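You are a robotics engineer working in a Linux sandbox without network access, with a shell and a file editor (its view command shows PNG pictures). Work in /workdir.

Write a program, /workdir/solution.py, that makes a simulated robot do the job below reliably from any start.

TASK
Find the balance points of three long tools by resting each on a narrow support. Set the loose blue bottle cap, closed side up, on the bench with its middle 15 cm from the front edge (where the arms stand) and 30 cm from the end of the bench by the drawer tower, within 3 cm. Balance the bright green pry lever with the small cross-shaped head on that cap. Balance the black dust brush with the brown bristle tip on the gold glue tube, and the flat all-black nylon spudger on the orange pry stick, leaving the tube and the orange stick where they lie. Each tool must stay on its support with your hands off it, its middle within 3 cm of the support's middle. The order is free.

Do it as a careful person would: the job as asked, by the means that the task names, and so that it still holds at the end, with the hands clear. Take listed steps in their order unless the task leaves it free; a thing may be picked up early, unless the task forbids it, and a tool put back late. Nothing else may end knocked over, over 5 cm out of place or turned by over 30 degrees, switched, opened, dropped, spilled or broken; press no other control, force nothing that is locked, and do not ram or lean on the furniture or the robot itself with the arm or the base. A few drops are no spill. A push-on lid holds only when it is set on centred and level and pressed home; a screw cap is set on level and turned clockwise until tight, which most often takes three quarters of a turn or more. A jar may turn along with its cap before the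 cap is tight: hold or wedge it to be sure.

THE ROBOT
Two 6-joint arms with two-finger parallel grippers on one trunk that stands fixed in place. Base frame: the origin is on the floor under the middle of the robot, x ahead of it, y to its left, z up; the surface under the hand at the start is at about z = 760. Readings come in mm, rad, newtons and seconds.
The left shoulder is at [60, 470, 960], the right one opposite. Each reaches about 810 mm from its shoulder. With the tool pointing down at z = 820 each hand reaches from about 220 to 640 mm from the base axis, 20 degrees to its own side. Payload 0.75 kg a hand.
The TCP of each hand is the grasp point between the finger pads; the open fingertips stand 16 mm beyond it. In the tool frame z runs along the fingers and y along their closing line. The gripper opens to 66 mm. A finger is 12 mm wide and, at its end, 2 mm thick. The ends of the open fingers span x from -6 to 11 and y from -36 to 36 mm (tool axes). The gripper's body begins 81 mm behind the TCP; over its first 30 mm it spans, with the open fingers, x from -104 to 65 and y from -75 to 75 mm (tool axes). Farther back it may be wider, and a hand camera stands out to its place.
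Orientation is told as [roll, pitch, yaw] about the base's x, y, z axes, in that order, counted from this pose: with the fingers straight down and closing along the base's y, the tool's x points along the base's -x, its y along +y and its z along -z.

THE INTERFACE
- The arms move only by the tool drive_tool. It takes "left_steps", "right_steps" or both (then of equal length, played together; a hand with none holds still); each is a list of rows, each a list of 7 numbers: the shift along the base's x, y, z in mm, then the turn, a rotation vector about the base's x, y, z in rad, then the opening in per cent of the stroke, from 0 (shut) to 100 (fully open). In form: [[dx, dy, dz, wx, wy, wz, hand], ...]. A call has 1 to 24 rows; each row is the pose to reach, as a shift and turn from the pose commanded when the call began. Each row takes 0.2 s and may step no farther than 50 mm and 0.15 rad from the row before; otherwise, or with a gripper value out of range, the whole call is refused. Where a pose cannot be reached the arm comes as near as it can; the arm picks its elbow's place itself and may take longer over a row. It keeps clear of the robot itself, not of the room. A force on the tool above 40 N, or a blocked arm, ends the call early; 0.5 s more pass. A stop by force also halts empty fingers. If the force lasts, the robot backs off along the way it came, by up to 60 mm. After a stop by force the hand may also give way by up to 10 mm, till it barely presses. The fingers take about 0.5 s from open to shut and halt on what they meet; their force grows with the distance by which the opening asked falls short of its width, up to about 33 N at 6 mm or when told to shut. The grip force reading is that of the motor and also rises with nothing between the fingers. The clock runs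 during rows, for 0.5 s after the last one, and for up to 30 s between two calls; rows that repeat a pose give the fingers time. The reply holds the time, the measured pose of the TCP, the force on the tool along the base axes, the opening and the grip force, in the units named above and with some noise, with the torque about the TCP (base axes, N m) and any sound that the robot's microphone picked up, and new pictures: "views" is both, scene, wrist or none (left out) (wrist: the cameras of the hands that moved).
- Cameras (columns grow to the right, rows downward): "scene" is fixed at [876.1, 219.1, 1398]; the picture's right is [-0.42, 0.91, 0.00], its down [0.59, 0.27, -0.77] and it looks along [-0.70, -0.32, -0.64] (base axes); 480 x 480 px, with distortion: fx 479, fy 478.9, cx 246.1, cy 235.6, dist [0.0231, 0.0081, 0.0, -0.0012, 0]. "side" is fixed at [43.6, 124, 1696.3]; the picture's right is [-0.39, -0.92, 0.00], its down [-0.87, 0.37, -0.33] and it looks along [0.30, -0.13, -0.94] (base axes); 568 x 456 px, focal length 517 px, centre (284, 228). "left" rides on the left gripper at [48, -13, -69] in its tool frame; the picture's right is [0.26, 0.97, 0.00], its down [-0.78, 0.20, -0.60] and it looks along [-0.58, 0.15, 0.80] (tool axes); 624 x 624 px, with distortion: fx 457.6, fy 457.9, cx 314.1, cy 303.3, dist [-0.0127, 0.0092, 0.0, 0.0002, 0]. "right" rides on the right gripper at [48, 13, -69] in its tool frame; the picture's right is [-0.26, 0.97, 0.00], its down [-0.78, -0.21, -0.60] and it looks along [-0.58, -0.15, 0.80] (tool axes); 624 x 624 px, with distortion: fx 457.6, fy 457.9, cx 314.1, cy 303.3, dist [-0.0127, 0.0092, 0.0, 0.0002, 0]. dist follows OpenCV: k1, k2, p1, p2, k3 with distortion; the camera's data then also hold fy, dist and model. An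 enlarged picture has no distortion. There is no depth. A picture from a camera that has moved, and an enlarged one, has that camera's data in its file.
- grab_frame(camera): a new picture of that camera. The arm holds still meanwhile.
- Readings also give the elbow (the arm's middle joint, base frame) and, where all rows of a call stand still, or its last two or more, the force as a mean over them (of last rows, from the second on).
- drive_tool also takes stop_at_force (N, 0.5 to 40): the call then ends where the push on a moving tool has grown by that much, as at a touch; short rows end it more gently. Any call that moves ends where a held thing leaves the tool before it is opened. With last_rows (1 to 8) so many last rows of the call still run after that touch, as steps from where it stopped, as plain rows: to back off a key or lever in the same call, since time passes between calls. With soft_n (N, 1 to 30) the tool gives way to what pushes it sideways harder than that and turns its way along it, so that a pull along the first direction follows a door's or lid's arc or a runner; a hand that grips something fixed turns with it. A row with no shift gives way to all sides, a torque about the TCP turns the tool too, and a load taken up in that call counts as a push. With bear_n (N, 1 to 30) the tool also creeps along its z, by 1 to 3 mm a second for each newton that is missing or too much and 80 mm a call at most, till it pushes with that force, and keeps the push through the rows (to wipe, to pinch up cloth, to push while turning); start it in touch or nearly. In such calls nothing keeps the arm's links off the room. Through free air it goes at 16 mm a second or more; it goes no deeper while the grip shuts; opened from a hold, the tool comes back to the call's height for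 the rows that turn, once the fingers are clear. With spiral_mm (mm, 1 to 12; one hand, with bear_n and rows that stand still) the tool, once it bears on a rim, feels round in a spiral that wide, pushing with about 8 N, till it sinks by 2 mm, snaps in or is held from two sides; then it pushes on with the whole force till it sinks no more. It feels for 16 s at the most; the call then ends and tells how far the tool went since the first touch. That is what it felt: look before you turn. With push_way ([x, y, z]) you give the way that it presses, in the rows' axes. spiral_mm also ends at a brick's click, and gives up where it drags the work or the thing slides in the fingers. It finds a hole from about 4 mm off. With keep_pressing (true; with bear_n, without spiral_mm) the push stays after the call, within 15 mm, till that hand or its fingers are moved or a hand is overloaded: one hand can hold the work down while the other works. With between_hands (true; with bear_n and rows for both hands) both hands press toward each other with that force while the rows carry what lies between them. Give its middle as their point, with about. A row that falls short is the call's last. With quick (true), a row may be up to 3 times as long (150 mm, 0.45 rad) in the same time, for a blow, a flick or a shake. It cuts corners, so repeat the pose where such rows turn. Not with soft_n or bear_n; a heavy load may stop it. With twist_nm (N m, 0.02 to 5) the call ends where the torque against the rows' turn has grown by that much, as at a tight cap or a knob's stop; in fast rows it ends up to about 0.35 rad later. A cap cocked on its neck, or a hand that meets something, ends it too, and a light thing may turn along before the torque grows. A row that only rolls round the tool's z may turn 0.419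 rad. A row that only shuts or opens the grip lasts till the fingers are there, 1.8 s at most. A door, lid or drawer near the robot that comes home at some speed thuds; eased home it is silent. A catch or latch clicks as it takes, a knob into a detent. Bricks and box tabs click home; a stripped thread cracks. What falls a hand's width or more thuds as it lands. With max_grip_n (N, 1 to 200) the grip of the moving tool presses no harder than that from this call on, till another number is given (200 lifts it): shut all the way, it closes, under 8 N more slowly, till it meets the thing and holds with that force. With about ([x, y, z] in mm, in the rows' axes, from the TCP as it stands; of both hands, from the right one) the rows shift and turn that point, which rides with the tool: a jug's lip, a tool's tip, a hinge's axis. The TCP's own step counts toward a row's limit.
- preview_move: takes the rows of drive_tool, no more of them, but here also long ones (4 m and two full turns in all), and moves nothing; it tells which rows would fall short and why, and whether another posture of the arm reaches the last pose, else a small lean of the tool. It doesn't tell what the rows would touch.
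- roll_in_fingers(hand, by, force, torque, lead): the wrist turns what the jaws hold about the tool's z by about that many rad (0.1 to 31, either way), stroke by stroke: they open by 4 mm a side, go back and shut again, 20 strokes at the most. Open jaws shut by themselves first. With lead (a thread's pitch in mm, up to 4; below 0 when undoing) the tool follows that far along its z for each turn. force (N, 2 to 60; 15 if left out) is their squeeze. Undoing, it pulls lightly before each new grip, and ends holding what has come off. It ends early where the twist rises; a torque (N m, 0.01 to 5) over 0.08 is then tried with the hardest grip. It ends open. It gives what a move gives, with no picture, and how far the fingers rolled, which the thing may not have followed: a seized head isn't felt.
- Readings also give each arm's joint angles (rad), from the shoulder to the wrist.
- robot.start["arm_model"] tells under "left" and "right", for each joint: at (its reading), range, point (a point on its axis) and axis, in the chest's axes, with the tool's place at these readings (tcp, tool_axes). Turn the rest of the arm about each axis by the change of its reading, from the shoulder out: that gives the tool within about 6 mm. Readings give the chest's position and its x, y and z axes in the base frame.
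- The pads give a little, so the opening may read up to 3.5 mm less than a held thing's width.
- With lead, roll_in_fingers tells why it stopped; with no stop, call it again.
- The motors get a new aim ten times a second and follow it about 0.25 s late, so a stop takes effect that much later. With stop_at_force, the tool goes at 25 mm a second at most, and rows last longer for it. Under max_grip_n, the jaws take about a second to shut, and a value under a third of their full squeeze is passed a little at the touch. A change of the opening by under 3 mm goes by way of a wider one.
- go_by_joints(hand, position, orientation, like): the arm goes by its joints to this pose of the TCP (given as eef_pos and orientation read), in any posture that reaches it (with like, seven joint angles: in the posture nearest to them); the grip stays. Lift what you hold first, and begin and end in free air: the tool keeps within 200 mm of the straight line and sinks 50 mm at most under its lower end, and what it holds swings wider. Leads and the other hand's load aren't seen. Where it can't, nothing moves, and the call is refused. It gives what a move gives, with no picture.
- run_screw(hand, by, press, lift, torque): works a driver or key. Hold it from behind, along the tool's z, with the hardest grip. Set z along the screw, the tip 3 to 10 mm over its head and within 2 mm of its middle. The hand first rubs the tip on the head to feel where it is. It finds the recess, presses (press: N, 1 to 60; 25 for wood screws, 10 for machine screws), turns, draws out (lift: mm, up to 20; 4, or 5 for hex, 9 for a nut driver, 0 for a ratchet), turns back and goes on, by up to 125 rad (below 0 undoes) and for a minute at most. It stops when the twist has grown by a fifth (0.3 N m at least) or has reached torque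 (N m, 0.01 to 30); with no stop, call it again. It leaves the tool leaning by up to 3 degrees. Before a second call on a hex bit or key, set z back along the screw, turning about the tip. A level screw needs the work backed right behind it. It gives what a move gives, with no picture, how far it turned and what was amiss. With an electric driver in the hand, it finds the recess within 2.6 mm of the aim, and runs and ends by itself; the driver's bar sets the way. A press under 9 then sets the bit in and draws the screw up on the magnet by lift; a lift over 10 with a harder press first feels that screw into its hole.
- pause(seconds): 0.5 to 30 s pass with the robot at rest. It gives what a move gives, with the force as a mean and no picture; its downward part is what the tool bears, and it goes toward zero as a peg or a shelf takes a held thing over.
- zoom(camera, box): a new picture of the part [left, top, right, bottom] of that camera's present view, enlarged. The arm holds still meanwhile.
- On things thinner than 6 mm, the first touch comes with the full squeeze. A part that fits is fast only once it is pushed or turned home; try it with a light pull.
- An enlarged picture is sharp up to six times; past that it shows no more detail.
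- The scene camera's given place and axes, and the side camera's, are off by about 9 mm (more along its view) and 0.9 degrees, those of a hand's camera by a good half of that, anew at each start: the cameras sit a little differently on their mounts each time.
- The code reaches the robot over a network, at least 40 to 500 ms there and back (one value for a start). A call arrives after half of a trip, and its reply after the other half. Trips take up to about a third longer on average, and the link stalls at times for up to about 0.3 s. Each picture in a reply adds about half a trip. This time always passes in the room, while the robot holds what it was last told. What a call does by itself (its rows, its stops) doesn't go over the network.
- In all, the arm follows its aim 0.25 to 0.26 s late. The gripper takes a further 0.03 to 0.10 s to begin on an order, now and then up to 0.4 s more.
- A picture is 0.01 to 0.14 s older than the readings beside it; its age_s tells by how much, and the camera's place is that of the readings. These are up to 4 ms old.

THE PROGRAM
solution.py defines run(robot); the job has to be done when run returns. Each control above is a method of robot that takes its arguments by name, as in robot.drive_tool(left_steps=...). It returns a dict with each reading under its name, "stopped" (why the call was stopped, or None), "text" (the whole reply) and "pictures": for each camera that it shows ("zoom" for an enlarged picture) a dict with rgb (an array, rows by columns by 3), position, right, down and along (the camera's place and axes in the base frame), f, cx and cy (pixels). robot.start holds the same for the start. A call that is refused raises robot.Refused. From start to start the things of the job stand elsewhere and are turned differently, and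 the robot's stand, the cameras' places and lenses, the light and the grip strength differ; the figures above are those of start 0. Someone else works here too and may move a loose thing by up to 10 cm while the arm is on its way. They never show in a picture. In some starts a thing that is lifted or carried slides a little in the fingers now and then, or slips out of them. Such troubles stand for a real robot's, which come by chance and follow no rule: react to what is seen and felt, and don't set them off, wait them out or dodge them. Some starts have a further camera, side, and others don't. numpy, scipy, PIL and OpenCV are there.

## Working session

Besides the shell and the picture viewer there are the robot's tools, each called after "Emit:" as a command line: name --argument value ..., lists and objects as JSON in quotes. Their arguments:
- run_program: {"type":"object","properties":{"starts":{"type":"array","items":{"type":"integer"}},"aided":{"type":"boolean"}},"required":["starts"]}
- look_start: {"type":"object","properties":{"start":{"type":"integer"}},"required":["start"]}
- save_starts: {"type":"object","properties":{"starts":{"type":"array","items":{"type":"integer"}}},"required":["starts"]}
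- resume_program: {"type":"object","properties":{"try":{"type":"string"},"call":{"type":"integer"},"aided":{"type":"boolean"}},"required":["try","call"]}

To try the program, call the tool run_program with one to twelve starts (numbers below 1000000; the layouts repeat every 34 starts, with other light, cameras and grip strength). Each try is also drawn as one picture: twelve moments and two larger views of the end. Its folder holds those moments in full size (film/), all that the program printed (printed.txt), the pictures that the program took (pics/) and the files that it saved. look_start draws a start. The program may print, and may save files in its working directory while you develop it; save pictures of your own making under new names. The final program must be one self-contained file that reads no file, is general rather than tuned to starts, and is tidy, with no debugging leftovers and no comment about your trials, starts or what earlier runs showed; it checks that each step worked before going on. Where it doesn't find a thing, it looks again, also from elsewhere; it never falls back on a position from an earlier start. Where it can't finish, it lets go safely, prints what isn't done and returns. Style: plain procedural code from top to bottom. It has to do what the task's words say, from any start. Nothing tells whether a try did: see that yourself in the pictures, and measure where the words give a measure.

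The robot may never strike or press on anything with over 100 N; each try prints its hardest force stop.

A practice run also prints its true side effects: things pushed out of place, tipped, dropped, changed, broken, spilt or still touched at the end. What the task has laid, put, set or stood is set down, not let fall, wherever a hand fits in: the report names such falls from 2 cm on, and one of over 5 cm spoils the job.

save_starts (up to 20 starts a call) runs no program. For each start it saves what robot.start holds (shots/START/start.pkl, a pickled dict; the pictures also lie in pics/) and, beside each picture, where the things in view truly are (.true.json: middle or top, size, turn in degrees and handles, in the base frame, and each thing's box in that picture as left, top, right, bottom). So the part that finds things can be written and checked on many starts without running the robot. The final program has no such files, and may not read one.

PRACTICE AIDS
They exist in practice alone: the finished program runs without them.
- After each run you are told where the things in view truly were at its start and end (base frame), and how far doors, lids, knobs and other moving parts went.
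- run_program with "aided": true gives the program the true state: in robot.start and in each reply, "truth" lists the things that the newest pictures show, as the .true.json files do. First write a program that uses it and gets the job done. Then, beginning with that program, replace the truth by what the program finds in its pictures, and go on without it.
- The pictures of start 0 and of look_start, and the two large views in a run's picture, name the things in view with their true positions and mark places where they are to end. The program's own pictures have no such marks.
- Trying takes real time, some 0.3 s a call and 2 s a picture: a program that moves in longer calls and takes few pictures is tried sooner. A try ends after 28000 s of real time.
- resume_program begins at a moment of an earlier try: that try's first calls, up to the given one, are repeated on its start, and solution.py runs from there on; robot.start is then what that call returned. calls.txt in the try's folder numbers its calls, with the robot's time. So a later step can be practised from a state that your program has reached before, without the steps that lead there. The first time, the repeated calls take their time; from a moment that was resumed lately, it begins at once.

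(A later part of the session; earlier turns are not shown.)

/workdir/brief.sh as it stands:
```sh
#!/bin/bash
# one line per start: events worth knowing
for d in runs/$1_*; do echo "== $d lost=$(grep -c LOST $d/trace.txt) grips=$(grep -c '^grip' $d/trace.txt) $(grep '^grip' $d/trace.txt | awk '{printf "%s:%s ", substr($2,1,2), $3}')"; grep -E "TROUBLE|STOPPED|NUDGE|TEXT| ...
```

Emit:
run_program --starts '[174,124,125,127,129,130,131,132,134,135]'

```text
start 174: the program ran to its end; ended at 663 s after 208 calls; force stops 0; side effects: none; picture: runs/024_start174/film.png
truly, at the start (base frame, mm): bottle cap middle [470.0, -210.0, 768.0], turned -90.0 degrees; repair bench top [410.0, 310.0, 760.0], turned -90.0 degrees; pry lever middle [265.0, -381.0, 762.0], turned -90.0 degrees; dust brush middle [444.0, 16.0, 764.0], turned -90.0 degrees; glue tube middle [391.0, -93.0, 769.0], turned 0.0 degrees; nylon spudger middle [277.0, 73.0, 762.0], turned -90.0 degrees; pry stick middle [481.0, 258.0, 761.0], turned -10.0 degrees; screw dish middle [515.0, 75.0, 767.0], turned -90.0 degrees; glue cap middle [391.0, -52.0, 769.0], turned 0.0 degrees; temperature dial middle [613.0, -28.0, 790.0], turned to 0.0 degrees (shut 0.0, open 120.0); warming plate switch middle [622.0, -65.0, 791.0], turned to -12.0 degrees (shut -12.0, open 12.0); charger switch middle [564.0, -216.0, 783.0], turned to -12.0 degrees (shut -12.0, open 12.0); water bottle middle [520.0, -438.0, 844.0], turned 70.0 degrees; warming plate middle [730.0, -10.0, 795.0], turned -88.0 degrees; screen cloth middle [569.0, -327.0, 763.0], its own corners [[496.0, -268.0, 763.0], [511.0, -395.0, 765.0], [639.0, -385.0, 763.0], [623.0, -258.0, 763.0]], 100% lying open; battery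 charger middle [640.0, -190.0, 787.0], turned -93.0 degrees
truly, at the end (base frame, mm): bottle cap middle [360.0, -204.0, 768.0], turned -83.0 degrees; repair bench top [410.0, 310.0, 760.0], turned -90.0 degrees; pry lever middle [366.0, -203.0, 778.0], turned -83.0 degrees; dust brush middle [393.0, -111.0, 772.0], turned -63.0 degrees; glue tube middle [391.0, -92.0, 769.0], turned 0.0 degrees; nylon spudger middle [479.0, 246.0, 765.0], turned 175.0 degrees; pry stick middle [481.0, 257.0, 761.0], turned -10.0 degrees; water bottle middle [520.0, -438.0, 844.0], turned 70.0 degrees; screen cloth middle [569.0, -327.0, 763.0], its own corners [[496.0, -268.0, 763.0], [511.0, -395.0, 765.0], [639.0, -385.0, 763.0], [623.0, -258.0, 763.0]], 100% lying open; charger switch middle [564.0, -216.0, 783.0], turned to -12.0 degrees (shut -12.0, open 12.0); glue cap middle [391.0, -51.0, 769.0], turned 0.0 degrees
truly, parts that move: temperature dial turns from 0 (shut) to 120 (open) degrees: 0 at the start, 0 to 0 on the way, 0 at the end; warming plate switch turns from -12 (shut) to 12 (open) degrees: -12 at the start, -12 to -12 on the way, -12 at the end; charger switch turns from -12 (shut) to 12 (open) degrees: -12 at the start, -12 to -12 on the way, -12 at the end; battery clip turns from 0 (shut) to 100 (open) degrees: -0 at the start, -0 to -0 on the way, -0 at the end; wallet flap turns from 178 (shut) to 0 (open) degrees: 0 at the start, 0 to 0 on the way, 0 at the end; start key slides from 0 (shut) to 2 (open) mm: -0 at the start, -0 to -0 on the way, -0 at the end
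brush: the jaws missed the brush

start 124: the program ran to its end; ended at 399 s after 142 calls; force stops 0; side effects: none; picture: runs/024_start124/film.png
truly, at the start (base frame, mm): bottle cap middle [470.0, -210.0, 768.0], turned -90.0 degrees; repair bench top [410.0, 310.0, 760.0], turned -90.0 degrees; pry lever middle [292.0, -319.0, 762.0], turned -90.0 degrees; dust brush middle [287.0, -2.0, 764.0], turned -90.0 degrees; glue tube middle [391.0, -93.0, 769.0], turned 0.0 degrees; nylon spudger middle [278.0, 197.0, 762.0], turned -90.0 degrees; pry stick middle [405.0, 283.0, 761.0], turned 98.0 degrees; glue cap middle [391.0, -52.0, 769.0], turned 0.0 degrees; screw dish middle [515.0, 75.0, 767.0], turned -90.0 degrees; charger switch middle [564.0, -216.0, 783.0], turned to -12.0 degrees (shut -12.0, open 12.0); temperature dial middle [613.0, -28.0, 790.0], turned to 0.0 degrees (shut 0.0, open 120.0); warming plate switch middle [622.0, -65.0, 791.0], turned to -12.0 degrees (shut -12.0, open 12.0); battery charger middle [640.0, -190.0, 787.0], turned -93.0 degrees; screen cloth middle [569.0, -327.0, 763.0], its own corners [[496.0, -268.0, 763.0], [511.0, -395.0, 765.0], [639.0, -385.0, 763.0], [623.0, -258.0, 763.0]], 100% lying open; battery clip middle [672.0, -192.0, 813.0], turned to -0.0 degrees (shut 0.0, open 100.0); water bottle middle [551.0, -449.0, 844.0], turned -150.0 degrees
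truly, at the end (base frame, mm): bottle cap middle [360.0, -198.0, 768.0], turned -150.0 degrees; repair bench top [410.0, 310.0, 760.0], turned -90.0 degrees; pry lever middle [364.0, -196.0, 778.0], turned -39.0 degrees; dust brush middle [392.0, -110.0, 773.0], turned -63.0 degrees; glue tube middle [391.0, -93.0, 769.0], turned 0.0 degrees; nylon spudger middle [404.0, 288.0, 765.0], turned -172.0 degrees; pry stick middle [405.0, 283.0, 761.0], turned 98.0 degrees; water bottle middle [551.0, -449.0, 844.0], turned -150.0 degrees; screen cloth middle [569.0, -327.0, 763.0], its own corners [[496.0, -268.0, 763.0], [511.0, -395.0, 765.0], [639.0, -385.0, 763.0], [623.0, -258.0, 763.0]], 100% lying open; charger switch middle [564.0, -216.0, 783.0], turned to -12.0 degrees (shut -12.0, open 12.0); glue cap middle [391.0, -52.0, 769.0], turned 0.0 degrees
truly, parts that move: charger switch turns from -12 (shut) to 12 (open) degrees: -12 at the start, -12 to -12 on the way, -12 at the end; temperature dial turns from 0 (shut) to 120 (open) degrees: 0 at the start, 0 to 0 on the way, 0 at the end; warming plate switch turns from -12 (shut) to 12 (open) degrees: -12 at the start, -12 to -12 on the way, -12 at the end; battery clip turns from 0 (shut) to 100 (open) degrees: -0 at the start, -0 to -0 on the way, -0 at the end; wallet flap turns from 178 (shut) to 0 (open) degrees: 0 at the start, 0 to 0 on the way, 0 at the end; start key slides from 0 (shut) to 2 (open) mm: -0 at the start, -0 to -0 on the way, -0 at the end; minus contact pin slides from 0 (shut) to 1 (open) mm: -0 at the start, -0 to -0 on the way, -0 at the end; plus contact pin slides from 0 (shut) to 1 (open) mm: -0 at the start, -0 to -0 on the way, -0 at the end

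start 125: the program ran to its end; ended at 374 s after 127 calls; force stops 0; side effects: none; picture: runs/024_start125/film.png
truly, at the start (base frame, mm): bottle cap middle [470.0, -210.0, 768.0], turned -90.0 degrees; repair bench top [410.0, 310.0, 760.0], turned -90.0 degrees; pry lever middle [354.0, -251.0, 762.0], turned -90.0 degrees; dust brush middle [313.0, 10.0, 764.0], turned -90.0 degrees; glue tube middle [391.0, -93.0, 769.0], turned 0.0 degrees; nylon spudger middle [308.0, 219.0, 762.0], turned -90.0 degrees; pry stick middle [292.0, 72.0, 761.0], turned 11.0 degrees; water bottle middle [540.0, -446.0, 844.0], turned 71.0 degrees; screen cloth middle [569.0, -327.0, 763.0], its own corners [[496.0, -268.0, 763.0], [511.0, -395.0, 765.0], [639.0, -385.0, 763.0], [623.0, -258.0, 763.0]], 100% lying open; charger switch middle [564.0, -216.0, 783.0], turned to -12.0 degrees (shut -12.0, open 12.0); glue cap middle [391.0, -52.0, 769.0], turned 0.0 degrees; battery clip middle [672.0, -192.0, 813.0], turned to -0.0 degrees (shut 0.0, open 100.0); battery charger middle [640.0, -190.0, 787.0], turned -93.0 degrees; bath lid middle [767.0, -385.0, 877.0], turned to -0.0 degrees (shut 0.0, open 100.0); start key middle [709.0, -421.0, 787.0], slid to -0.0 (shut 0.0, open 2.0); screw dish middle [515.0, 75.0, 767.0], turned -90.0 degrees
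truly, at the end (base frame, mm): bottle cap middle [361.0, -202.0, 768.0], turned -84.0 degrees; repair bench top [410.0, 310.0, 760.0], turned -90.0 degrees; pry lever middle [366.0, -203.0, 778.0], turned -96.0 degrees; dust brush middle [386.0, -108.0, 773.0], turned -117.0 degrees; glue tube middle [391.0, -93.0, 769.0], turned 0.0 degrees; nylon spudger middle [286.0, 70.0, 765.0], turned -79.0 degrees; pry stick middle [292.0, 72.0, 761.0], turned 11.0 degrees; water bottle middle [540.0, -446.0, 844.0], turned 71.0 degrees; screen cloth middle [569.0, -327.0, 763.0], its own corners [[496.0, -268.0, 763.0], [511.0, -395.0, 765.0], [639.0, -385.0, 763.0], [623.0, -258.0, 763.0]], 100% lying open; charger switch middle [564.0, -216.0, 783.0], turned to -12.0 degrees (shut -12.0, open 12.0); glue cap middle [391.0, -52.0, 769.0], turned 0.0 degrees
truly, parts that move: charger switch turns from -12 (shut) to 12 (open) degrees: -12 at the start, -12 to -12 on the way, -12 at the end; battery clip turns from 0 (shut) to 100 (open) degrees: -0 at the start, -0 to -0 on the way, -0 at the end; bath lid turns from 0 (shut) to 100 (open) degrees: -0 at the start, -0 to -0 on the way, -0 at the end; start key slides from 0 (shut) to 2 (open) mm: -0 at the start, -0 to -0 on the way, -0 at the end; temperature dial turns from 0 (shut) to 120 (open) degrees: 0 at the start, 0 to 0 on the way, 0 at the end; warming plate switch turns from -12 (shut) to 12 (open) degrees: -12 at the start, -12 to -12 on the way, -12 at the end; plus contact pin slides from 0 (shut) to 1 (open) mm: -0 at the start, -0 to -0 on the way, -0 at the end; minus contact pin slides from 0 (shut) to 1 (open) mm: -0 at the start, -0 to -0 on the way, -0 at the end

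start 127: the program ran to its end; ended at 335 s after 123 calls; force stops 0; side effects: none; picture: runs/024_start127/film.png
truly, at the start (base frame, mm): bottle cap middle [520.0, -160.0, 768.0], turned -90.0 degrees; repair bench top [460.0, 360.0, 760.0], turned -90.0 degrees; pry lever middle [425.0, -270.0, 762.0], turned -90.0 degrees; dust brush middle [325.0, -58.0, 764.0], turned -90.0 degrees; glue tube middle [441.0, -43.0, 769.0], turned 0.0 degrees; nylon spudger middle [408.0, 125.0, 762.0], turned -90.0 degrees; pry stick middle [407.0, 258.0, 761.0], turned -114.0 degrees; glue cap middle [441.0, -2.0, 769.0], turned 0.0 degrees; water bottle middle [568.0, -409.0, 844.0], turned -139.0 degrees; screw dish middle [565.0, 125.0, 767.0], turned -90.0 degrees; charger switch middle [614.0, -166.0, 783.0], turned to -12.0 degrees (shut -12.0, open 12.0); screen cloth middle [619.0, -277.0, 763.0], its own corners [[546.0, -218.0, 763.0], [561.0, -345.0, 765.0], [689.0, -335.0, 763.0], [673.0, -208.0, 763.0]], 100% lying open; temperature dial middle [663.0, 22.0, 790.0], turned to 0.0 degrees (shut 0.0, open 120.0); warming plate switch middle [672.0, -15.0, 791.0], turned to -12.0 degrees (shut -12.0, open 12.0); battery charger middle [690.0, -140.0, 787.0], turned -93.0 degrees; battery clip middle [722.0, -142.0, 813.0], turned to -0.0 degrees (shut 0.0, open 100.0)
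truly, at the end (base frame, mm): bottle cap middle [409.0, -156.0, 768.0], turned -97.0 degrees; repair bench top [460.0, 360.0, 760.0], turned -90.0 degrees; pry lever middle [415.0, -157.0, 778.0], turned -94.0 degrees; dust brush middle [435.0, -57.0, 773.0], turned -117.0 degrees; glue tube middle [441.0, -43.0, 769.0], turned 0.0 degrees; nylon spudger middle [404.0, 251.0, 765.0], turned -23.0 degrees; pry stick middle [407.0, 258.0, 761.0], turned -114.0 degrees; water bottle middle [568.0, -409.0, 844.0], turned -139.0 degrees; screen cloth middle [619.0, -277.0, 763.0], its own corners [[546.0, -218.0, 763.0], [561.0, -345.0, 765.0], [689.0, -335.0, 763.0], [673.0, -208.0, 763.0]], 100% lying open
truly, parts that move: charger switch turns from -12 (shut) to 12 (open) degrees: -12 at the start, -12 to -12 on the way, -12 at the end; temperature dial turns from 0 (shut) to 120 (open) degrees: 0 at the start, 0 to 0 on the way, 0 at the end; warming plate switch turns from -12 (shut) to 12 (open) degrees: -12 at the start, -12 to -12 on the way, -12 at the end; battery clip turns from 0 (shut) to 100 (open) degrees: -0 at the start, -0 to -0 on the way, -0 at the end; wallet flap turns from 178 (shut) to 0 (open) degrees: 0 at the start, 0 to 0 on the way, 0 at the end; start key slides from 0 (shut) to 2 (open) mm: -0 at the start, -0 to -0 on the way, -0 at the end

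start 129: the program ran to its end; ended at 357 s after 124 calls; force stops 0; side effects: none; picture: runs/024_start129/film.png
truly, at the start (base frame, mm): bottle cap middle [470.0, -210.0, 768.0], turned -90.0 degrees; repair bench top [410.0, 310.0, 760.0], turned -90.0 degrees; pry lever middle [340.0, -295.0, 762.0], turned -90.0 degrees; dust brush middle [476.0, -5.0, 764.0], turned -90.0 degrees; glue tube middle [391.0, -93.0, 769.0], turned 0.0 degrees; nylon spudger middle [320.0, 216.0, 762.0], turned -90.0 degrees; pry stick middle [291.0, 179.0, 761.0], turned 78.0 degrees; glue cap middle [391.0, -52.0, 769.0], turned 0.0 degrees; water bottle middle [531.0, -437.0, 844.0], turned -175.0 degrees; charger switch middle [564.0, -216.0, 783.0], turned to -12.0 degrees (shut -12.0, open 12.0); screw dish middle [515.0, 75.0, 767.0], turned -90.0 degrees; screen cloth middle [569.0, -327.0, 763.0], its own corners [[496.0, -268.0, 763.0], [511.0, -395.0, 765.0], [639.0, -385.0, 763.0], [623.0, -258.0, 763.0]], 100% lying open; battery charger middle [640.0, -190.0, 787.0], turned -93.0 degrees; battery clip middle [672.0, -192.0, 813.0], turned to -0.0 degrees (shut 0.0, open 100.0); temperature dial middle [613.0, -28.0, 790.0], turned to 0.0 degrees (shut 0.0, open 120.0); warming plate switch middle [622.0, -65.0, 791.0], turned to -12.0 degrees (shut -12.0, open 12.0)
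truly, at the end (base frame, mm): bottle cap middle [361.0, -198.0, 768.0], turned -83.0 degrees; repair bench top [410.0, 310.0, 760.0], turned -90.0 degrees; pry lever middle [370.0, -198.0, 778.0], turned -93.0 degrees; dust brush middle [385.0, -108.0, 772.0], turned -118.0 degrees; glue tube middle [391.0, -92.0, 769.0], turned 0.0 degrees; nylon spudger middle [290.0, 174.0, 765.0], turned -12.0 degrees; pry stick middle [291.0, 179.0, 761.0], turned 78.0 degrees; water bottle middle [531.0, -437.0, 844.0], turned -175.0 degrees; screen cloth middle [569.0, -327.0, 763.0], its own corners [[496.0, -268.0, 763.0], [511.0, -395.0, 765.0], [639.0, -385.0, 763.0], [623.0, -258.0, 763.0]], 100% lying open; charger switch middle [564.0, -216.0, 783.0], turned to -12.0 degrees (shut -12.0, open 12.0); glue cap middle [391.0, -51.0, 769.0], turned 0.0 degrees
truly, parts that move: charger switch turns from -12 (shut) to 12 (open) degrees: -12 at the start, -12 to -12 on the way, -12 at the end; battery clip turns from 0 (shut) to 100 (open) degrees: -0 at the start, -0 to -0 on the way, -0 at the end; temperature dial turns from 0 (shut) to 120 (open) degrees: 0 at the start, 0 to 0 on the way, 0 at the end; warming plate switch turns from -12 (shut) to 12 (open) degrees: -12 at the start, -12 to -12 on the way, -12 at the end; wallet flap turns from 178 (shut) to 0 (open) degrees: 0 at the start, 0 to 0 on the way, 0 at the end; plus contact pin slides from 0 (shut) to 1 (open) mm: -0 at the start, -0 to -0 on the way, -0 at the end; start key slides from 0 (shut) to 2 (open) mm: -0 at the start, -0 to -0 on the way, -0 at the end

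start 130: the program ran to its end; ended at 368 s after 125 calls; force stops 0; side effects: none; picture: runs/024_start130/film.png
truly, at the start (base frame, mm): bottle cap middle [520.0, -160.0, 768.0], turned -90.0 degrees; repair bench top [460.0, 360.0, 760.0], turned -90.0 degrees; pry lever middle [483.0, -314.0, 762.0], turned -90.0 degrees; dust brush middle [364.0, 26.0, 764.0], turned -90.0 degrees; glue tube middle [441.0, -43.0, 769.0], turned 0.0 degrees; nylon spudger middle [379.0, 95.0, 762.0], turned -90.0 degrees; pry stick middle [331.0, 176.0, 761.0], turned -61.0 degrees; glue cap middle [441.0, -2.0, 769.0], turned 0.0 degrees; screw dish middle [565.0, 125.0, 767.0], turned -90.0 degrees; temperature dial middle [663.0, 22.0, 790.0], turned to 0.0 degrees (shut 0.0, open 120.0); warming plate switch middle [672.0, -15.0, 791.0], turned to -12.0 degrees (shut -12.0, open 12.0)
truly, at the end (base frame, mm): bottle cap middle [412.0, -151.0, 768.0], turned -83.0 degrees; repair bench top [460.0, 360.0, 760.0], turned -90.0 degrees; pry lever middle [417.0, -150.0, 778.0], turned -85.0 degrees; dust brush middle [436.0, -58.0, 773.0], turned -117.0 degrees; glue tube middle [441.0, -42.0, 769.0], turned 0.0 degrees; nylon spudger middle [328.0, 180.0, 765.0], turned -152.0 degrees; pry stick middle [331.0, 176.0, 761.0], turned -61.0 degrees; water bottle middle [626.0, -389.0, 844.0], turned 70.0 degrees; screen cloth middle [619.0, -277.0, 763.0], its own corners [[546.0, -218.0, 763.0], [561.0, -345.0, 765.0], [689.0, -335.0, 763.0], [673.0, -208.0, 763.0]], 100% lying open
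truly, parts that move: temperature dial turns from 0 (shut) to 120 (open) degrees: 0 at the start, 0 to 0 on the way, 0 at the end; warming plate switch turns from -12 (shut) to 12 (open) degrees: -12 at the start, -12 to -12 on the way, -12 at the end; battery clip turns from 0 (shut) to 100 (open) degrees: -0 at the start, -0 to -0 on the way, -0 at the end; charger switch turns from -12 (shut) to 12 (open) degrees: -12 at the start, -12 to -12 on the way, -12 at the end; start key slides from 0 (shut) to 2 (open) mm: -0 at the start, -0 to -0 on the way, -0 at the end; bath lid turns from 0 (shut) to 100 (open) degrees: -0 at the start, -0 to -0 on the way, -0 at the end

start 131: the program ran to its end; ended at 346 s after 125 calls; force stops 0; side effects: none; picture: runs/024_start131/film.png
truly, at the start (base frame, mm): bottle cap middle [470.0, -210.0, 768.0], turned -90.0 degrees; repair bench top [410.0, 310.0, 760.0], turned -90.0 degrees; pry lever middle [376.0, -319.0, 762.0], turned -90.0 degrees; dust brush middle [305.0, 32.0, 764.0], turned -90.0 degrees; glue tube middle [391.0, -93.0, 769.0], turned 0.0 degrees; nylon spudger middle [269.0, 54.0, 762.0], turned -90.0 degrees; pry stick middle [377.0, 250.0, 761.0], turned -28.0 degrees; charger switch middle [564.0, -216.0, 783.0], turned to -12.0 degrees (shut -12.0, open 12.0); glue cap middle [391.0, -52.0, 769.0], turned 0.0 degrees; screen cloth middle [569.0, -327.0, 763.0], its own corners [[496.0, -268.0, 763.0], [511.0, -395.0, 765.0], [639.0, -385.0, 763.0], [623.0, -258.0, 763.0]], 100% lying open; water bottle middle [528.0, -452.0, 844.0], turned 17.0 degrees; screw dish middle [515.0, 75.0, 767.0], turned -90.0 degrees; battery charger middle [640.0, -190.0, 787.0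], turned -93.0 degrees; battery clip middle [672.0, -192.0, 813.0], turned to -0.0 degrees (shut 0.0, open 100.0); warming plate switch middle [622.0, -65.0, 791.0], turned to -12.0 degrees (shut -12.0, open 12.0); temperature dial middle [613.0, -28.0, 790.0], turned to 0.0 degrees (shut 0.0, open 120.0)
truly, at the end (base frame, mm): bottle cap middle [361.0, -200.0, 768.0], turned -83.0 degrees; repair bench top [410.0, 310.0, 760.0], turned -90.0 degrees; pry lever middle [366.0, -200.0, 778.0], turned -97.0 degrees; dust brush middle [386.0, -107.0, 773.0], turned -118.0 degrees; glue tube middle [391.0, -93.0, 769.0], turned 0.0 degrees; nylon spudger middle [371.0, 253.0, 765.0], turned -118.0 degrees; pry stick middle [377.0, 250.0, 761.0], turned -28.0 degrees; water bottle middle [528.0, -452.0, 844.0], turned 17.0 degrees; screen cloth middle [569.0, -327.0, 763.0], its own corners [[496.0, -268.0, 763.0], [511.0, -395.0, 765.0], [639.0, -385.0, 763.0], [623.0, -258.0, 763.0]], 100% lying open; charger switch middle [564.0, -216.0, 783.0], turned to -12.0 degrees (shut -12.0, open 12.0); glue cap middle [391.0, -52.0, 769.0], turned 0.0 degrees
truly, parts that move: charger switch turns from -12 (shut) to 12 (open) degrees: -12 at the start, -12 to -12 on the way, -12 at the end; battery clip turns from 0 (shut) to 100 (open) degrees: -0 at the start, -0 to -0 on the way, -0 at the end; warming plate switch turns from -12 (shut) to 12 (open) degrees: -12 at the start, -12 to -12 on the way, -12 at the end; temperature dial turns from 0 (shut) to 120 (open) degrees: 0 at the start, 0 to 0 on the way, 0 at the end; wallet flap turns from 178 (shut) to 0 (open) degrees: 0 at the start, 0 to 0 on the way, 0 at the end; start key slides from 0 (shut) to 2 (open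) mm: -0 at the start, -0 to -0 on the way, -0 at the end

start 132: the program ran to its end; ended at 361 s after 124 calls; force stops 0; side effects: none; picture: runs/024_start132/film.png
truly, at the start (base frame, mm): bottle cap middle [520.0, -260.0, 768.0], turned -90.0 degrees; repair bench top [460.0, 260.0, 760.0], turned -90.0 degrees; pry lever middle [439.0, -445.0, 762.0], turned -90.0 degrees; dust brush middle [325.0, -6.0, 764.0], turned -90.0 degrees; glue tube middle [441.0, -143.0, 769.0], turned 0.0 degrees; nylon spudger middle [422.0, 52.0, 762.0], turned -90.0 degrees; pry stick middle [398.0, 183.0, 761.0], turned 110.0 degrees; glue cap middle [441.0, -102.0, 769.0], turned 0.0 degrees; charger switch middle [614.0, -266.0, 783.0], turned to -12.0 degrees (shut -12.0, open 12.0); water bottle middle [580.0, -507.0, 844.0], turned -23.0 degrees; screen cloth middle [619.0, -377.0, 763.0], its own corners [[546.0, -318.0, 763.0], [561.0, -445.0, 765.0], [688.0, -435.0, 763.0], [673.0, -308.0, 763.0]], 100% lying open; battery charger middle [690.0, -240.0, 787.0], turned -93.0 degrees; screw dish middle [565.0, 25.0, 767.0], turned -90.0 degrees; battery clip middle [722.0, -242.0, 813.0], turned to -0.0 degrees (shut 0.0, open 100.0); warming plate switch middle [672.0, -115.0, 791.0], turned to -12.0 degrees (shut -12.0, open 12.0); temperature dial middle [663.0, -78.0, 790.0], turned to 0.0 degrees (shut 0.0, open 120.0)
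truly, at the end (base frame, mm): bottle cap middle [410.0, -247.0, 768.0], turned -83.0 degrees; repair bench top [460.0, 260.0, 760.0], turned -90.0 degrees; pry lever middle [415.0, -247.0, 778.0], turned -90.0 degrees; dust brush middle [436.0, -157.0, 773.0], turned -118.0 degrees; glue tube middle [442.0, -142.0, 769.0], turned 0.0 degrees; nylon spudger middle [396.0, 187.0, 765.0], turned -160.0 degrees; pry stick middle [398.0, 183.0, 761.0], turned 110.0 degrees; water bottle middle [580.0, -507.0, 844.0], turned -23.0 degrees; glue cap middle [442.0, -101.0, 769.0], turned 0.0 degrees; screen cloth middle [619.0, -377.0, 763.0], its own corners [[546.0, -318.0, 763.0], [561.0, -445.0, 765.0], [688.0, -435.0, 763.0], [673.0, -308.0, 763.0]], 100% lying open; charger switch middle [614.0, -266.0, 783.0], turned to -12.0 degrees (shut -12.0, open 12.0)
truly, parts that move: charger switch turns from -12 (shut) to 12 (open) degrees: -12 at the start, -12 to -12 on the way, -12 at the end; battery clip turns from 0 (shut) to 100 (open) degrees: -0 at the start, -0 to -0 on the way, -0 at the end; warming plate switch turns from -12 (shut) to 12 (open) degrees: -12 at the start, -12 to -12 on the way, -12 at the end; temperature dial turns from 0 (shut) to 120 (open) degrees: 0 at the start, 0 to 0 on the way, 0 at the end; wallet flap turns from 178 (shut) to 0 (open) degrees: 0 at the start, 0 to 0 on the way, 0 at the end; start key slides from 0 (shut) to 2 (open) mm: -0 at the start, -0 to -0 on the way, -0 at the end; bath lid turns from 0 (shut) to 100 (open) degrees: -0 at the start, -0 to -0 on the way, -0 at the end

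start 134: the program ran to its end; ended at 365 s after 127 calls; force stops 0; side effects: none; picture: runs/024_start134/film.png
truly, at the start (base frame, mm): bottle cap middle [520.0, -160.0, 768.0], turned -90.0 degrees; repair bench top [460.0, 360.0, 760.0], turned -90.0 degrees; pry lever middle [477.0, -317.0, 762.0], turned -90.0 degrees; dust brush middle [388.0, 42.0, 764.0], turned -90.0 degrees; glue tube middle [441.0, -43.0, 769.0], turned 0.0 degrees; nylon spudger middle [416.0, 153.0, 762.0], turned -90.0 degrees; pry stick middle [347.0, 259.0, 761.0], turned -40.0 degrees; glue cap middle [441.0, -2.0, 769.0], turned 0.0 degrees; charger switch middle [614.0, -166.0, 783.0], turned to -12.0 degrees (shut -12.0, open 12.0); water bottle middle [589.0, -408.0, 844.0], turned 174.0 degrees; screen cloth middle [619.0, -277.0, 763.0], its own corners [[546.0, -218.0, 763.0], [561.0, -345.0, 765.0], [689.0, -335.0, 763.0], [673.0, -208.0, 763.0]], 100% lying open; screw dish middle [565.0, 125.0, 767.0], turned -90.0 degrees; battery charger middle [690.0, -140.0, 787.0], turned -93.0 degrees; battery clip middle [722.0, -142.0, 813.0], turned to -0.0 degrees (shut 0.0, open 100.0); warming plate switch middle [672.0, -15.0, 791.0], turned to -12.0 degrees (shut -12.0, open 12.0); temperature dial middle [663.0, 22.0, 790.0], turned to 0.0 degrees (shut 0.0, open 120.0)
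truly, at the end (base frame, mm): bottle cap middle [411.0, -152.0, 768.0], turned -84.0 degrees; repair bench top [460.0, 360.0, 760.0], turned -90.0 degrees; pry lever middle [416.0, -151.0, 778.0], turned -96.0 degrees; dust brush middle [436.0, -58.0, 773.0], turned -118.0 degrees; glue tube middle [441.0, -42.0, 769.0], turned 0.0 degrees; nylon spudger middle [342.0, 263.0, 765.0], turned -130.0 degrees; pry stick middle [347.0, 259.0, 761.0], turned -40.0 degrees; water bottle middle [589.0, -408.0, 844.0], turned 174.0 degrees; screen cloth middle [619.0, -277.0, 763.0], its own corners [[546.0, -218.0, 763.0], [561.0, -345.0, 765.0], [689.0, -335.0, 763.0], [673.0, -208.0, 763.0]], 100% lying open
truly, parts that move: charger switch turns from -12 (shut) to 12 (open) degrees: -12 at the start, -12 to -12 on the way, -12 at the end; battery clip turns from 0 (shut) to 100 (open) degrees: -0 at the start, -0 to -0 on the way, -0 at the end; warming plate switch turns from -12 (shut) to 12 (open) degrees: -12 at the start, -12 to -12 on the way, -12 at the end; temperature dial turns from 0 (shut) to 120 (open) degrees: 0 at the start, 0 to 0 on the way, 0 at the end; start key slides from 0 (shut) to 2 (open) mm: -0 at the start, -0 to -0 on the way, -0 at the end

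start 135: the program ran to its end; ended at 347 s after 119 calls; force stops 0; side effects: none; picture: runs/024_start135/film.png
truly, at the start (base frame, mm): bottle cap middle [520.0, -210.0, 768.0], turned -90.0 degrees; repair bench top [460.0, 310.0, 760.0], turned -90.0 degrees; pry lever middle [371.0, -288.0, 762.0], turned -90.0 degrees; dust brush middle [514.0, -10.0, 764.0], turned -90.0 degrees; glue tube middle [441.0, -93.0, 769.0], turned 0.0 degrees; nylon spudger middle [325.0, 42.0, 762.0], turned -90.0 degrees; pry stick middle [468.0, 200.0, 761.0], turned 31.0 degrees; glue cap middle [441.0, -52.0, 769.0], turned 0.0 degrees; screw dish middle [565.0, 75.0, 767.0], turned -90.0 degrees; charger switch middle [614.0, -216.0, 783.0], turned to -12.0 degrees (shut -12.0, open 12.0); temperature dial middle [663.0, -28.0, 790.0], turned to 0.0 degrees (shut 0.0, open 120.0); screen cloth middle [619.0, -327.0, 763.0], its own corners [[546.0, -268.0, 763.0], [561.0, -395.0, 765.0], [689.0, -385.0, 763.0], [673.0, -258.0, 763.0]], 100% lying open; water bottle middle [620.0, -458.0, 844.0], turned -137.0 degrees; warming plate switch middle [672.0, -65.0, 791.0], turned to -12.0 degrees (shut -12.0, open 12.0); battery charger middle [690.0, -190.0, 787.0], turned -93.0 degrees; battery clip middle [722.0, -192.0, 813.0], turned to -0.0 degrees (shut 0.0, open 100.0)
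truly, at the end (base frame, mm): bottle cap middle [413.0, -195.0, 768.0], turned -83.0 degrees; repair bench top [460.0, 310.0, 760.0], turned -90.0 degrees; pry lever middle [418.0, -196.0, 778.0], turned -97.0 degrees; dust brush middle [437.0, -106.0, 773.0], turned -118.0 degrees; glue tube middle [442.0, -92.0, 769.0], turned 0.0 degrees; nylon spudger middle [463.0, 198.0, 765.0], turned -59.0 degrees; pry stick middle [468.0, 200.0, 761.0], turned 31.0 degrees; water bottle middle [620.0, -458.0, 844.0], turned -137.0 degrees; screen cloth middle [619.0, -327.0, 763.0], its own corners [[546.0, -268.0, 763.0], [561.0, -395.0, 765.0], [689.0, -385.0, 763.0], [673.0, -258.0, 763.0]], 100% lying open; charger switch middle [614.0, -216.0, 783.0], turned to -12.0 degrees (shut -12.0, open 12.0); glue cap middle [442.0, -51.0, 769.0], turned 0.0 degrees
truly, parts that move: charger switch turns from -12 (shut) to 12 (open) degrees: -12 at the start, -12 to -12 on the way, -12 at the end; temperature dial turns from 0 (shut) to 120 (open) degrees: 0 at the start, 0 to 0 on the way, 0 at the end; warming plate switch turns from -12 (shut) to 12 (open) degrees: -12 at the start, -12 to -12 on the way, -12 at the end; battery clip turns from 0 (shut) to 100 (open) degrees: -0 at the start, -0 to -0 on the way, -0 at the end; wallet flap turns from 178 (shut) to 0 (open) degrees: 0 at the start, 0 to 0 on the way, 0 at the end; start key slides from 0 (shut) to 2 (open) mm: -0 at the start, -0 to -0 on the way, -0 at the end
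```

```bash
cd /workdir; ./brief.sh 024 | grep -v "stops so far"; grep -v " see " runs/024_start174/trace.txt | cut -c1-190 | head -90
```

```text
== runs/024_start124 lost=0 grips=6 br:6.0 br:6.5 sp:6.1 ca:31.0 le:5.8 le:6.1 
brush apart 19.7 lift 9.7 tilt -1.3 gap -11.3;spudger apart 6.2 lift 3.0 tilt -0.3 gap -4.3;lever apart 11.3 lift 15.9 tilt -0.5 gap -14.3;
== runs/024_start125 lost=0 grips=5 br:6.4 br:6.5 sp:6.1 ca:30.7 le:6.1 
brush apart 19.2 lift 10.2 tilt -0.7 gap -11.6;spudger apart 8.4 lift 4.2 tilt 0.3 gap -4.6;lever apart 11.4 lift 15.9 tilt -0.8 gap -15.3;
== runs/024_start127 lost=0 grips=5 br:6.3 br:6.3 sp:5.5 ca:31.1 le:6.3 
brush apart 18.7 lift 9.7 tilt -0.3 gap -12.0;spudger apart 7.5 lift 3.4 tilt -0.3 gap -5.2;lever apart 11.5 lift 15.9 tilt -1.1 gap -14.9;
== runs/024_start129 lost=0 grips=5 br:6.5 br:6.5 sp:6.2 ca:30.7 le:6.2 
brush apart 19.8 lift 9.8 tilt -1.2 gap -11.2;spudger apart 6.6 lift 3.5 tilt 0.0 gap -4.5;lever apart 13.2 lift 15.6 tilt -1.2 gap -15.0;
== runs/024_start130 lost=0 grips=5 br:6.0 br:6.2 sp:6.2 ca:30.6 le:6.2 
brush apart 19.5 lift 10.4 tilt -0.6 gap -11.1;spudger apart 7.0 lift 3.8 tilt 0.2 gap -4.7;lever apart 11.6 lift 15.9 tilt -0.8 gap -15.8;
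== runs/024_start131 lost=0 grips=5 br:7.0 br:6.2 sp:6.1 ca:30.7 le:6.4 
brush apart 18.5 lift 10.4 tilt -1.4 gap -11.0;spudger apart 7.8 lift 3.6 tilt 0.3 gap -4.9;lever apart 10.9 lift 15.4 tilt -1.4 gap -15.5;
== runs/024_start132 lost=0 grips=5 br:5.9 br:6.5 sp:5.6 ca:30.7 le:6.2 
brush apart 18.6 lift 10.3 tilt -1.2 gap -11.4;spudger apart 6.6 lift 3.7 tilt -0.0 gap -4.2;lever apart 11.5 lift 16.0 tilt -0.9 gap -15.5;
== runs/024_start134 lost=0 grips=5 br:6.0 br:6.9 sp:5.7 ca:30.6 le:6.3 
brush apart 19.2 lift 10.4 tilt -0.7 gap -11.6;spudger apart 7.9 lift 3.8 tilt 0.1 gap -5.0;lever apart 11.7 lift 15.8 tilt -1.3 gap -14.8;
== runs/024_start135 lost=0 grips=5 br:5.9 br:6.3 sp:6.1 ca:30.6 le:6.3 
brush apart 17.9 lift 10.1 tilt -2.2 gap -11.2;spudger apart 6.9 lift 3.4 tilt 0.0 gap -4.9;lever apart 10.5 lift 15.4 tilt -1.0 gap -15.7;
== runs/024_start174 lost=0 grips=9 br:5.8 br:14.2 br:8.8 br:6.3 br:5.2 br:6.5 sp:6.0 ca:30.4 le:6.3 
      1 TROUBLE the jaws missed the brush
brush apart 21.2 lift 9.0 tilt -1.5 gap -11.3;spudger apart 12.5 lift 2.2 tilt -0.5 gap -5.4;lever apart 11.8 lift 15.8 tilt -1.0 gap -15.5;
calibrated True
bench [215.0, -508.0] 0.0 goal [365.0, -208.0, 760.0]
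rough lever 0.44 ([268.3, -388.3, 762.5], -0.7)
rough cap 0.24 ([478.0, -214.7, 768.0], 10.2)
rough stick 0.45 ([489.4, 259.7, 761.5], 81.4)
rough tube 0.29 ([397.8, -93.6, 769.0], 89.8)
rough brush 0.36 ([451.6, 13.9, 763.6], 0.0)
rough spudger 0.20 ([282.6, 72.5, 762.0], -0.0)
close brush 0.38 ([450.9, 14.1, 5.0], -0.3, 'tilt', -0.8)
close tube 0.24 ([397.9, -93.6, 9.0], 89.7, 'tilt', 0.0)
balanced? brush apart 120.4 lift 0.0 tilt 0.0 gap 58.7
plan brush 2.21 right [430.5, 14.1, 762.0] [-0.   -0.42  0.  ] hold [-21.6, -0.0, 8.0] end [401.2, -111.6, 773.0] [ 0.48 -0.42  0.32]
plan brush 1.39 right [423.5, 14.1, 762.0] [-0.   -0.42  0.  ] hold [-28.0, 0.0, 10.8] end [401.2, -201.6, 763.6] [ 0.5  -0.42  0.2 ]
  still brush 0.45 [0.0, 0.1, 0.0] shown 0.41
  still brush 0.38 [0.0, -0.1, 0.0] shown 0.39
grip brush 5.8 [424.4, 15.0, 764.2]
release brush off [1.1, 0.4, 1.6] slope 0.7 hand [ 0.52 -0.43  0.19]
close brush 0.33 ([402.1, -202.5, 4.1], 29.0, 'tilt', -2.2)
close tube 0.24 ([397.9, -93.6, 9.0], 89.6, 'tilt', 0.0)
balanced? brush apart 109.5 lift 0.0 tilt 0.0 gap 35.9
plan brush 1.05 right [423.3, -190.7, 760.7] [0.51 0.15 0.  ] hold [23.2, -0.0, 0.6] end [394.5, -111.5, 773.0] [-0.49  0.15  0.32]
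  still brush 0.35 [0.0, -0.1, 0.0] shown 0.35
  still brush 0.33 [-0.0, -0.2, 0.0] shown 0.29
grip brush 14.2 [423.0, -188.4, 762.9]
TROUBLE the jaws missed the brush
close brush 0.33 ([401.7, -202.7, 4.1], 29.1, 'tilt', -1.9)
close tube 0.23 ([397.9, -93.6, 9.0], 89.6, 'tilt', 0.0)
balanced? brush apart 109.5 lift 0.0 tilt 0.0 gap 35.7
plan brush 1.05 right [423.1, -190.7, 760.7] [0.51 0.15 0.  ] hold [23.2, -0.0, 0.6] end [394.5, -111.6, 773.0] [-0.49  0.15  0.32]
plan brush 0.17 right [423.1, -190.7, 760.0] [0.51 0.   0.  ] hold [23.0, -0.0, -3.6] end [394.5, -201.6, 763.6] [0.5 0.  0.2]
  still brush 0.47 [-0.0, -0.2, 0.0] shown 0.36
  still brush 0.33 [-0.0, -0.2, 0.0] shown 0.30
grip brush 8.8 [423.6, -191.2, 762.5]
release brush off [1.4, -1.4, 0.7] slope 0.4 hand [ 0.5  -0.01  0.2 ]
close brush 0.35 ([393.8, -202.6, 4.2], 27.6, 'tilt', -1.7)
close tube 0.24 ([397.9, -93.7, 9.0], 89.6, 'tilt', 0.0)
balanced? brush apart 109.1 lift 0.0 tilt 0.0 gap 34.2
plan brush 1.04 right [416.0, -191.0, 760.7] [0.48 0.15 0.  ] hold [23.2, 0.0, 0.6] end [394.5, -111.6, 773.0] [-0.49  0.15  0.32]
  still brush 0.36 [-0.0, -0.1, 0.0] shown 0.35
  still brush 0.34 [-0.0, -0.2, 0.0] shown 0.29
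grip brush 6.3 [415.4, -187.8, 763.0]
  still tube 0.22 [-0.0, 0.4, 0.0] shown 0.65
release brush off [-0.3, -0.1, -0.5] slope 0.0 hand [-0.49  0.14  0.31]
close brush 0.33 ([387.3, -112.1, 12.9], -24.3, 'tilt', 10.3)
close tube 0.13 ([397.3, -93.6, 9.0], 88.2, 'tilt', 0.0)
balanced? brush apart 21.4 lift 9.3 tilt 10.3 gap -12.2
plan brush 1.80 right [368.6, -103.6, 767.6] [-0.42 -0.27  0.  ] hold [-23.2, 0.0, 0.6] end [400.0, -111.7, 773.0] [ 0.45 -0.15  0.32]
plan brush 0.23 right [425.7, -129.4, 774.3] [-0.42 -0.12  0.  ] hold [40.0, -0.0, -3.6] end [340.0, -171.7, 763.6] [-0.5 -0.   0.2]
  still brush 0.56 [0.0, 0.0, 0.0] shown 0.43
  still brush 0.47 [-0.0, -0.1, 0.0] shown 0.32
grip brush 5.2 [425.4, -129.3, 774.1]
release brush off [1.6, 2.5, 2.8] slope 0.7 hand [-0.51 -0.    0.21]
close brush 0.33 ([341.7, -170.8, 4.6], -29.1, 'tilt', -0.5)
close tube 0.24 ([398.1, -93.3, 9.0], 89.8, 'tilt', 0.0)
balanced? brush apart 95.9 lift 0.0 tilt 0.0 gap 33.9
plan brush 1.82 right [323.8, -160.9, 760.7] [-0.5  -0.15  0.  ] hold [-23.2, -0.0, 0.6] end [401.4, -111.3, 773.0] [ 0.48 -0.15  0.32]
  still brush 0.50 [-0.0, -0.1, 0.0] shown 0.42
  still brush 0.44 [0.0, -0.2, 0.0] shown 0.32
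grip brush 6.5 [324.5, -159.4, 762.9]
  still tube 0.28 [-0.0, 0.1, 0.0] shown 0.88
release brush off [0.3, -1.3, -0.7] slope -0.1 hand [ 0.47 -0.15  0.31]
close brush 0.34 ([399.5, -114.7, 13.5], 26.8, 'tilt', 0.2)
close tube 0.18 ([398.3, -93.1, 9.0], 89.9, 'tilt', 0.0)
balanced? brush apart 22.1 lift 9.9 tilt 0.2 gap -12.3
close spudger 0.32 ([282.4, 71.7, 3.7], 0.1, 'tilt', -0.3)
close stick 0.62 ([488.7, 259.3, 1.5], 80.0, 'tilt', 0.0)
balanced? spudger apart 277.8 lift 0.0 tilt 0.0 gap 167.4
plan spudger 5.37 left [328.2, 72.2, 760.0] [-0.  0.  0.] hold [40.0, 0.0, -2.0] end [485.9, 243.6, 765.0] [-1.64  0.    0.  ]
plan spudger 5.37 left [328.2, 72.2, 760.0] [-0.  0.  0.] hold [40.0, 0.0, -2.0] end [485.9, 243.6, 765.0] [-1.64  0.    0.  ]
  still spudger 0.36 [0.0, 0.1, 0.0] shown 0.56
  still spudger 0.46 [-0.0, -0.6, 0.0] shown 0.42
grip spudger 6.0 [329.2, 70.5, 762.0]
  still stick 0.39 [0.0, -0.3, 0.0] shown 0.45
release spudger off [-0.8, 1.0, -0.2] slope -0.2 hand [-1.65 -0.   -0.  ]
close spudger 0.67 ([487.1, 246.7, 4.4], -94.7, 'tilt', -0.1)
close stick 0.34 ([488.3, 258.9, 1.5], 79.7, 'tilt', 0.0)
balanced? spudger apart 12.6 lift 2.4 tilt -0.1 gap -5.4
close cap 0.39 ([477.6, -214.8, 8.0], 147.3, 'tilt', 0.0)
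plan cap 0.30 right [477.6, -214.8, 763.0] [1.2 0.  0. ] hold [0.0, 0.0, -5.0] end [365.0, -208.0, 768.0] [1.31 0.   0.  ]
plan cap 0.30 right [477.6, -214.8, 763.0] [1.2 0.  0. ] hold [0.0, 0.0, -5.0] end [365.0, -208.0, 768.0] [1.31 0.   0.  ]
  still cap 0.42 [0.3, 0.0, 0.0] shown 1.00
  still cap 0.44 [0.1, -0.1, 0.0] shown 1.00
grip cap 30.4 [477.3, -216.1, 762.3]
release cap off [0.0, -0.9, -0.2] slope -0.0 hand [ 1.31  0.01 -0.  ]
close cap 0.38 ([366.5, -208.3, 7.8], 8.7, 'tilt', 0.0)
close lever 0.50 ([269.2, -388.2, 2.3], 0.0, 'tilt', -1.1)
close cap 0.40 ([366.5, -208.3, 7.8], 156.6, 'tilt', 0.0)
balanced? lever apart 204.5 lift 0.0 tilt 0.0 gap 178.5
plan lever 0.24 right [295.2, -388.1, 760.0] [0. 0. 0.] hold [30.0, 0.0, -2.5] end [366.5, -208.3, 778.3] [0.11 0.   0.  ]
plan lever 0.24 right [295.2, -388.1, 760.0] [0. 0. 0.] hold [30.0, 0.0, -2.5] end [366.5, -208.3, 778.3] [0.11 0.   0.  ]
```

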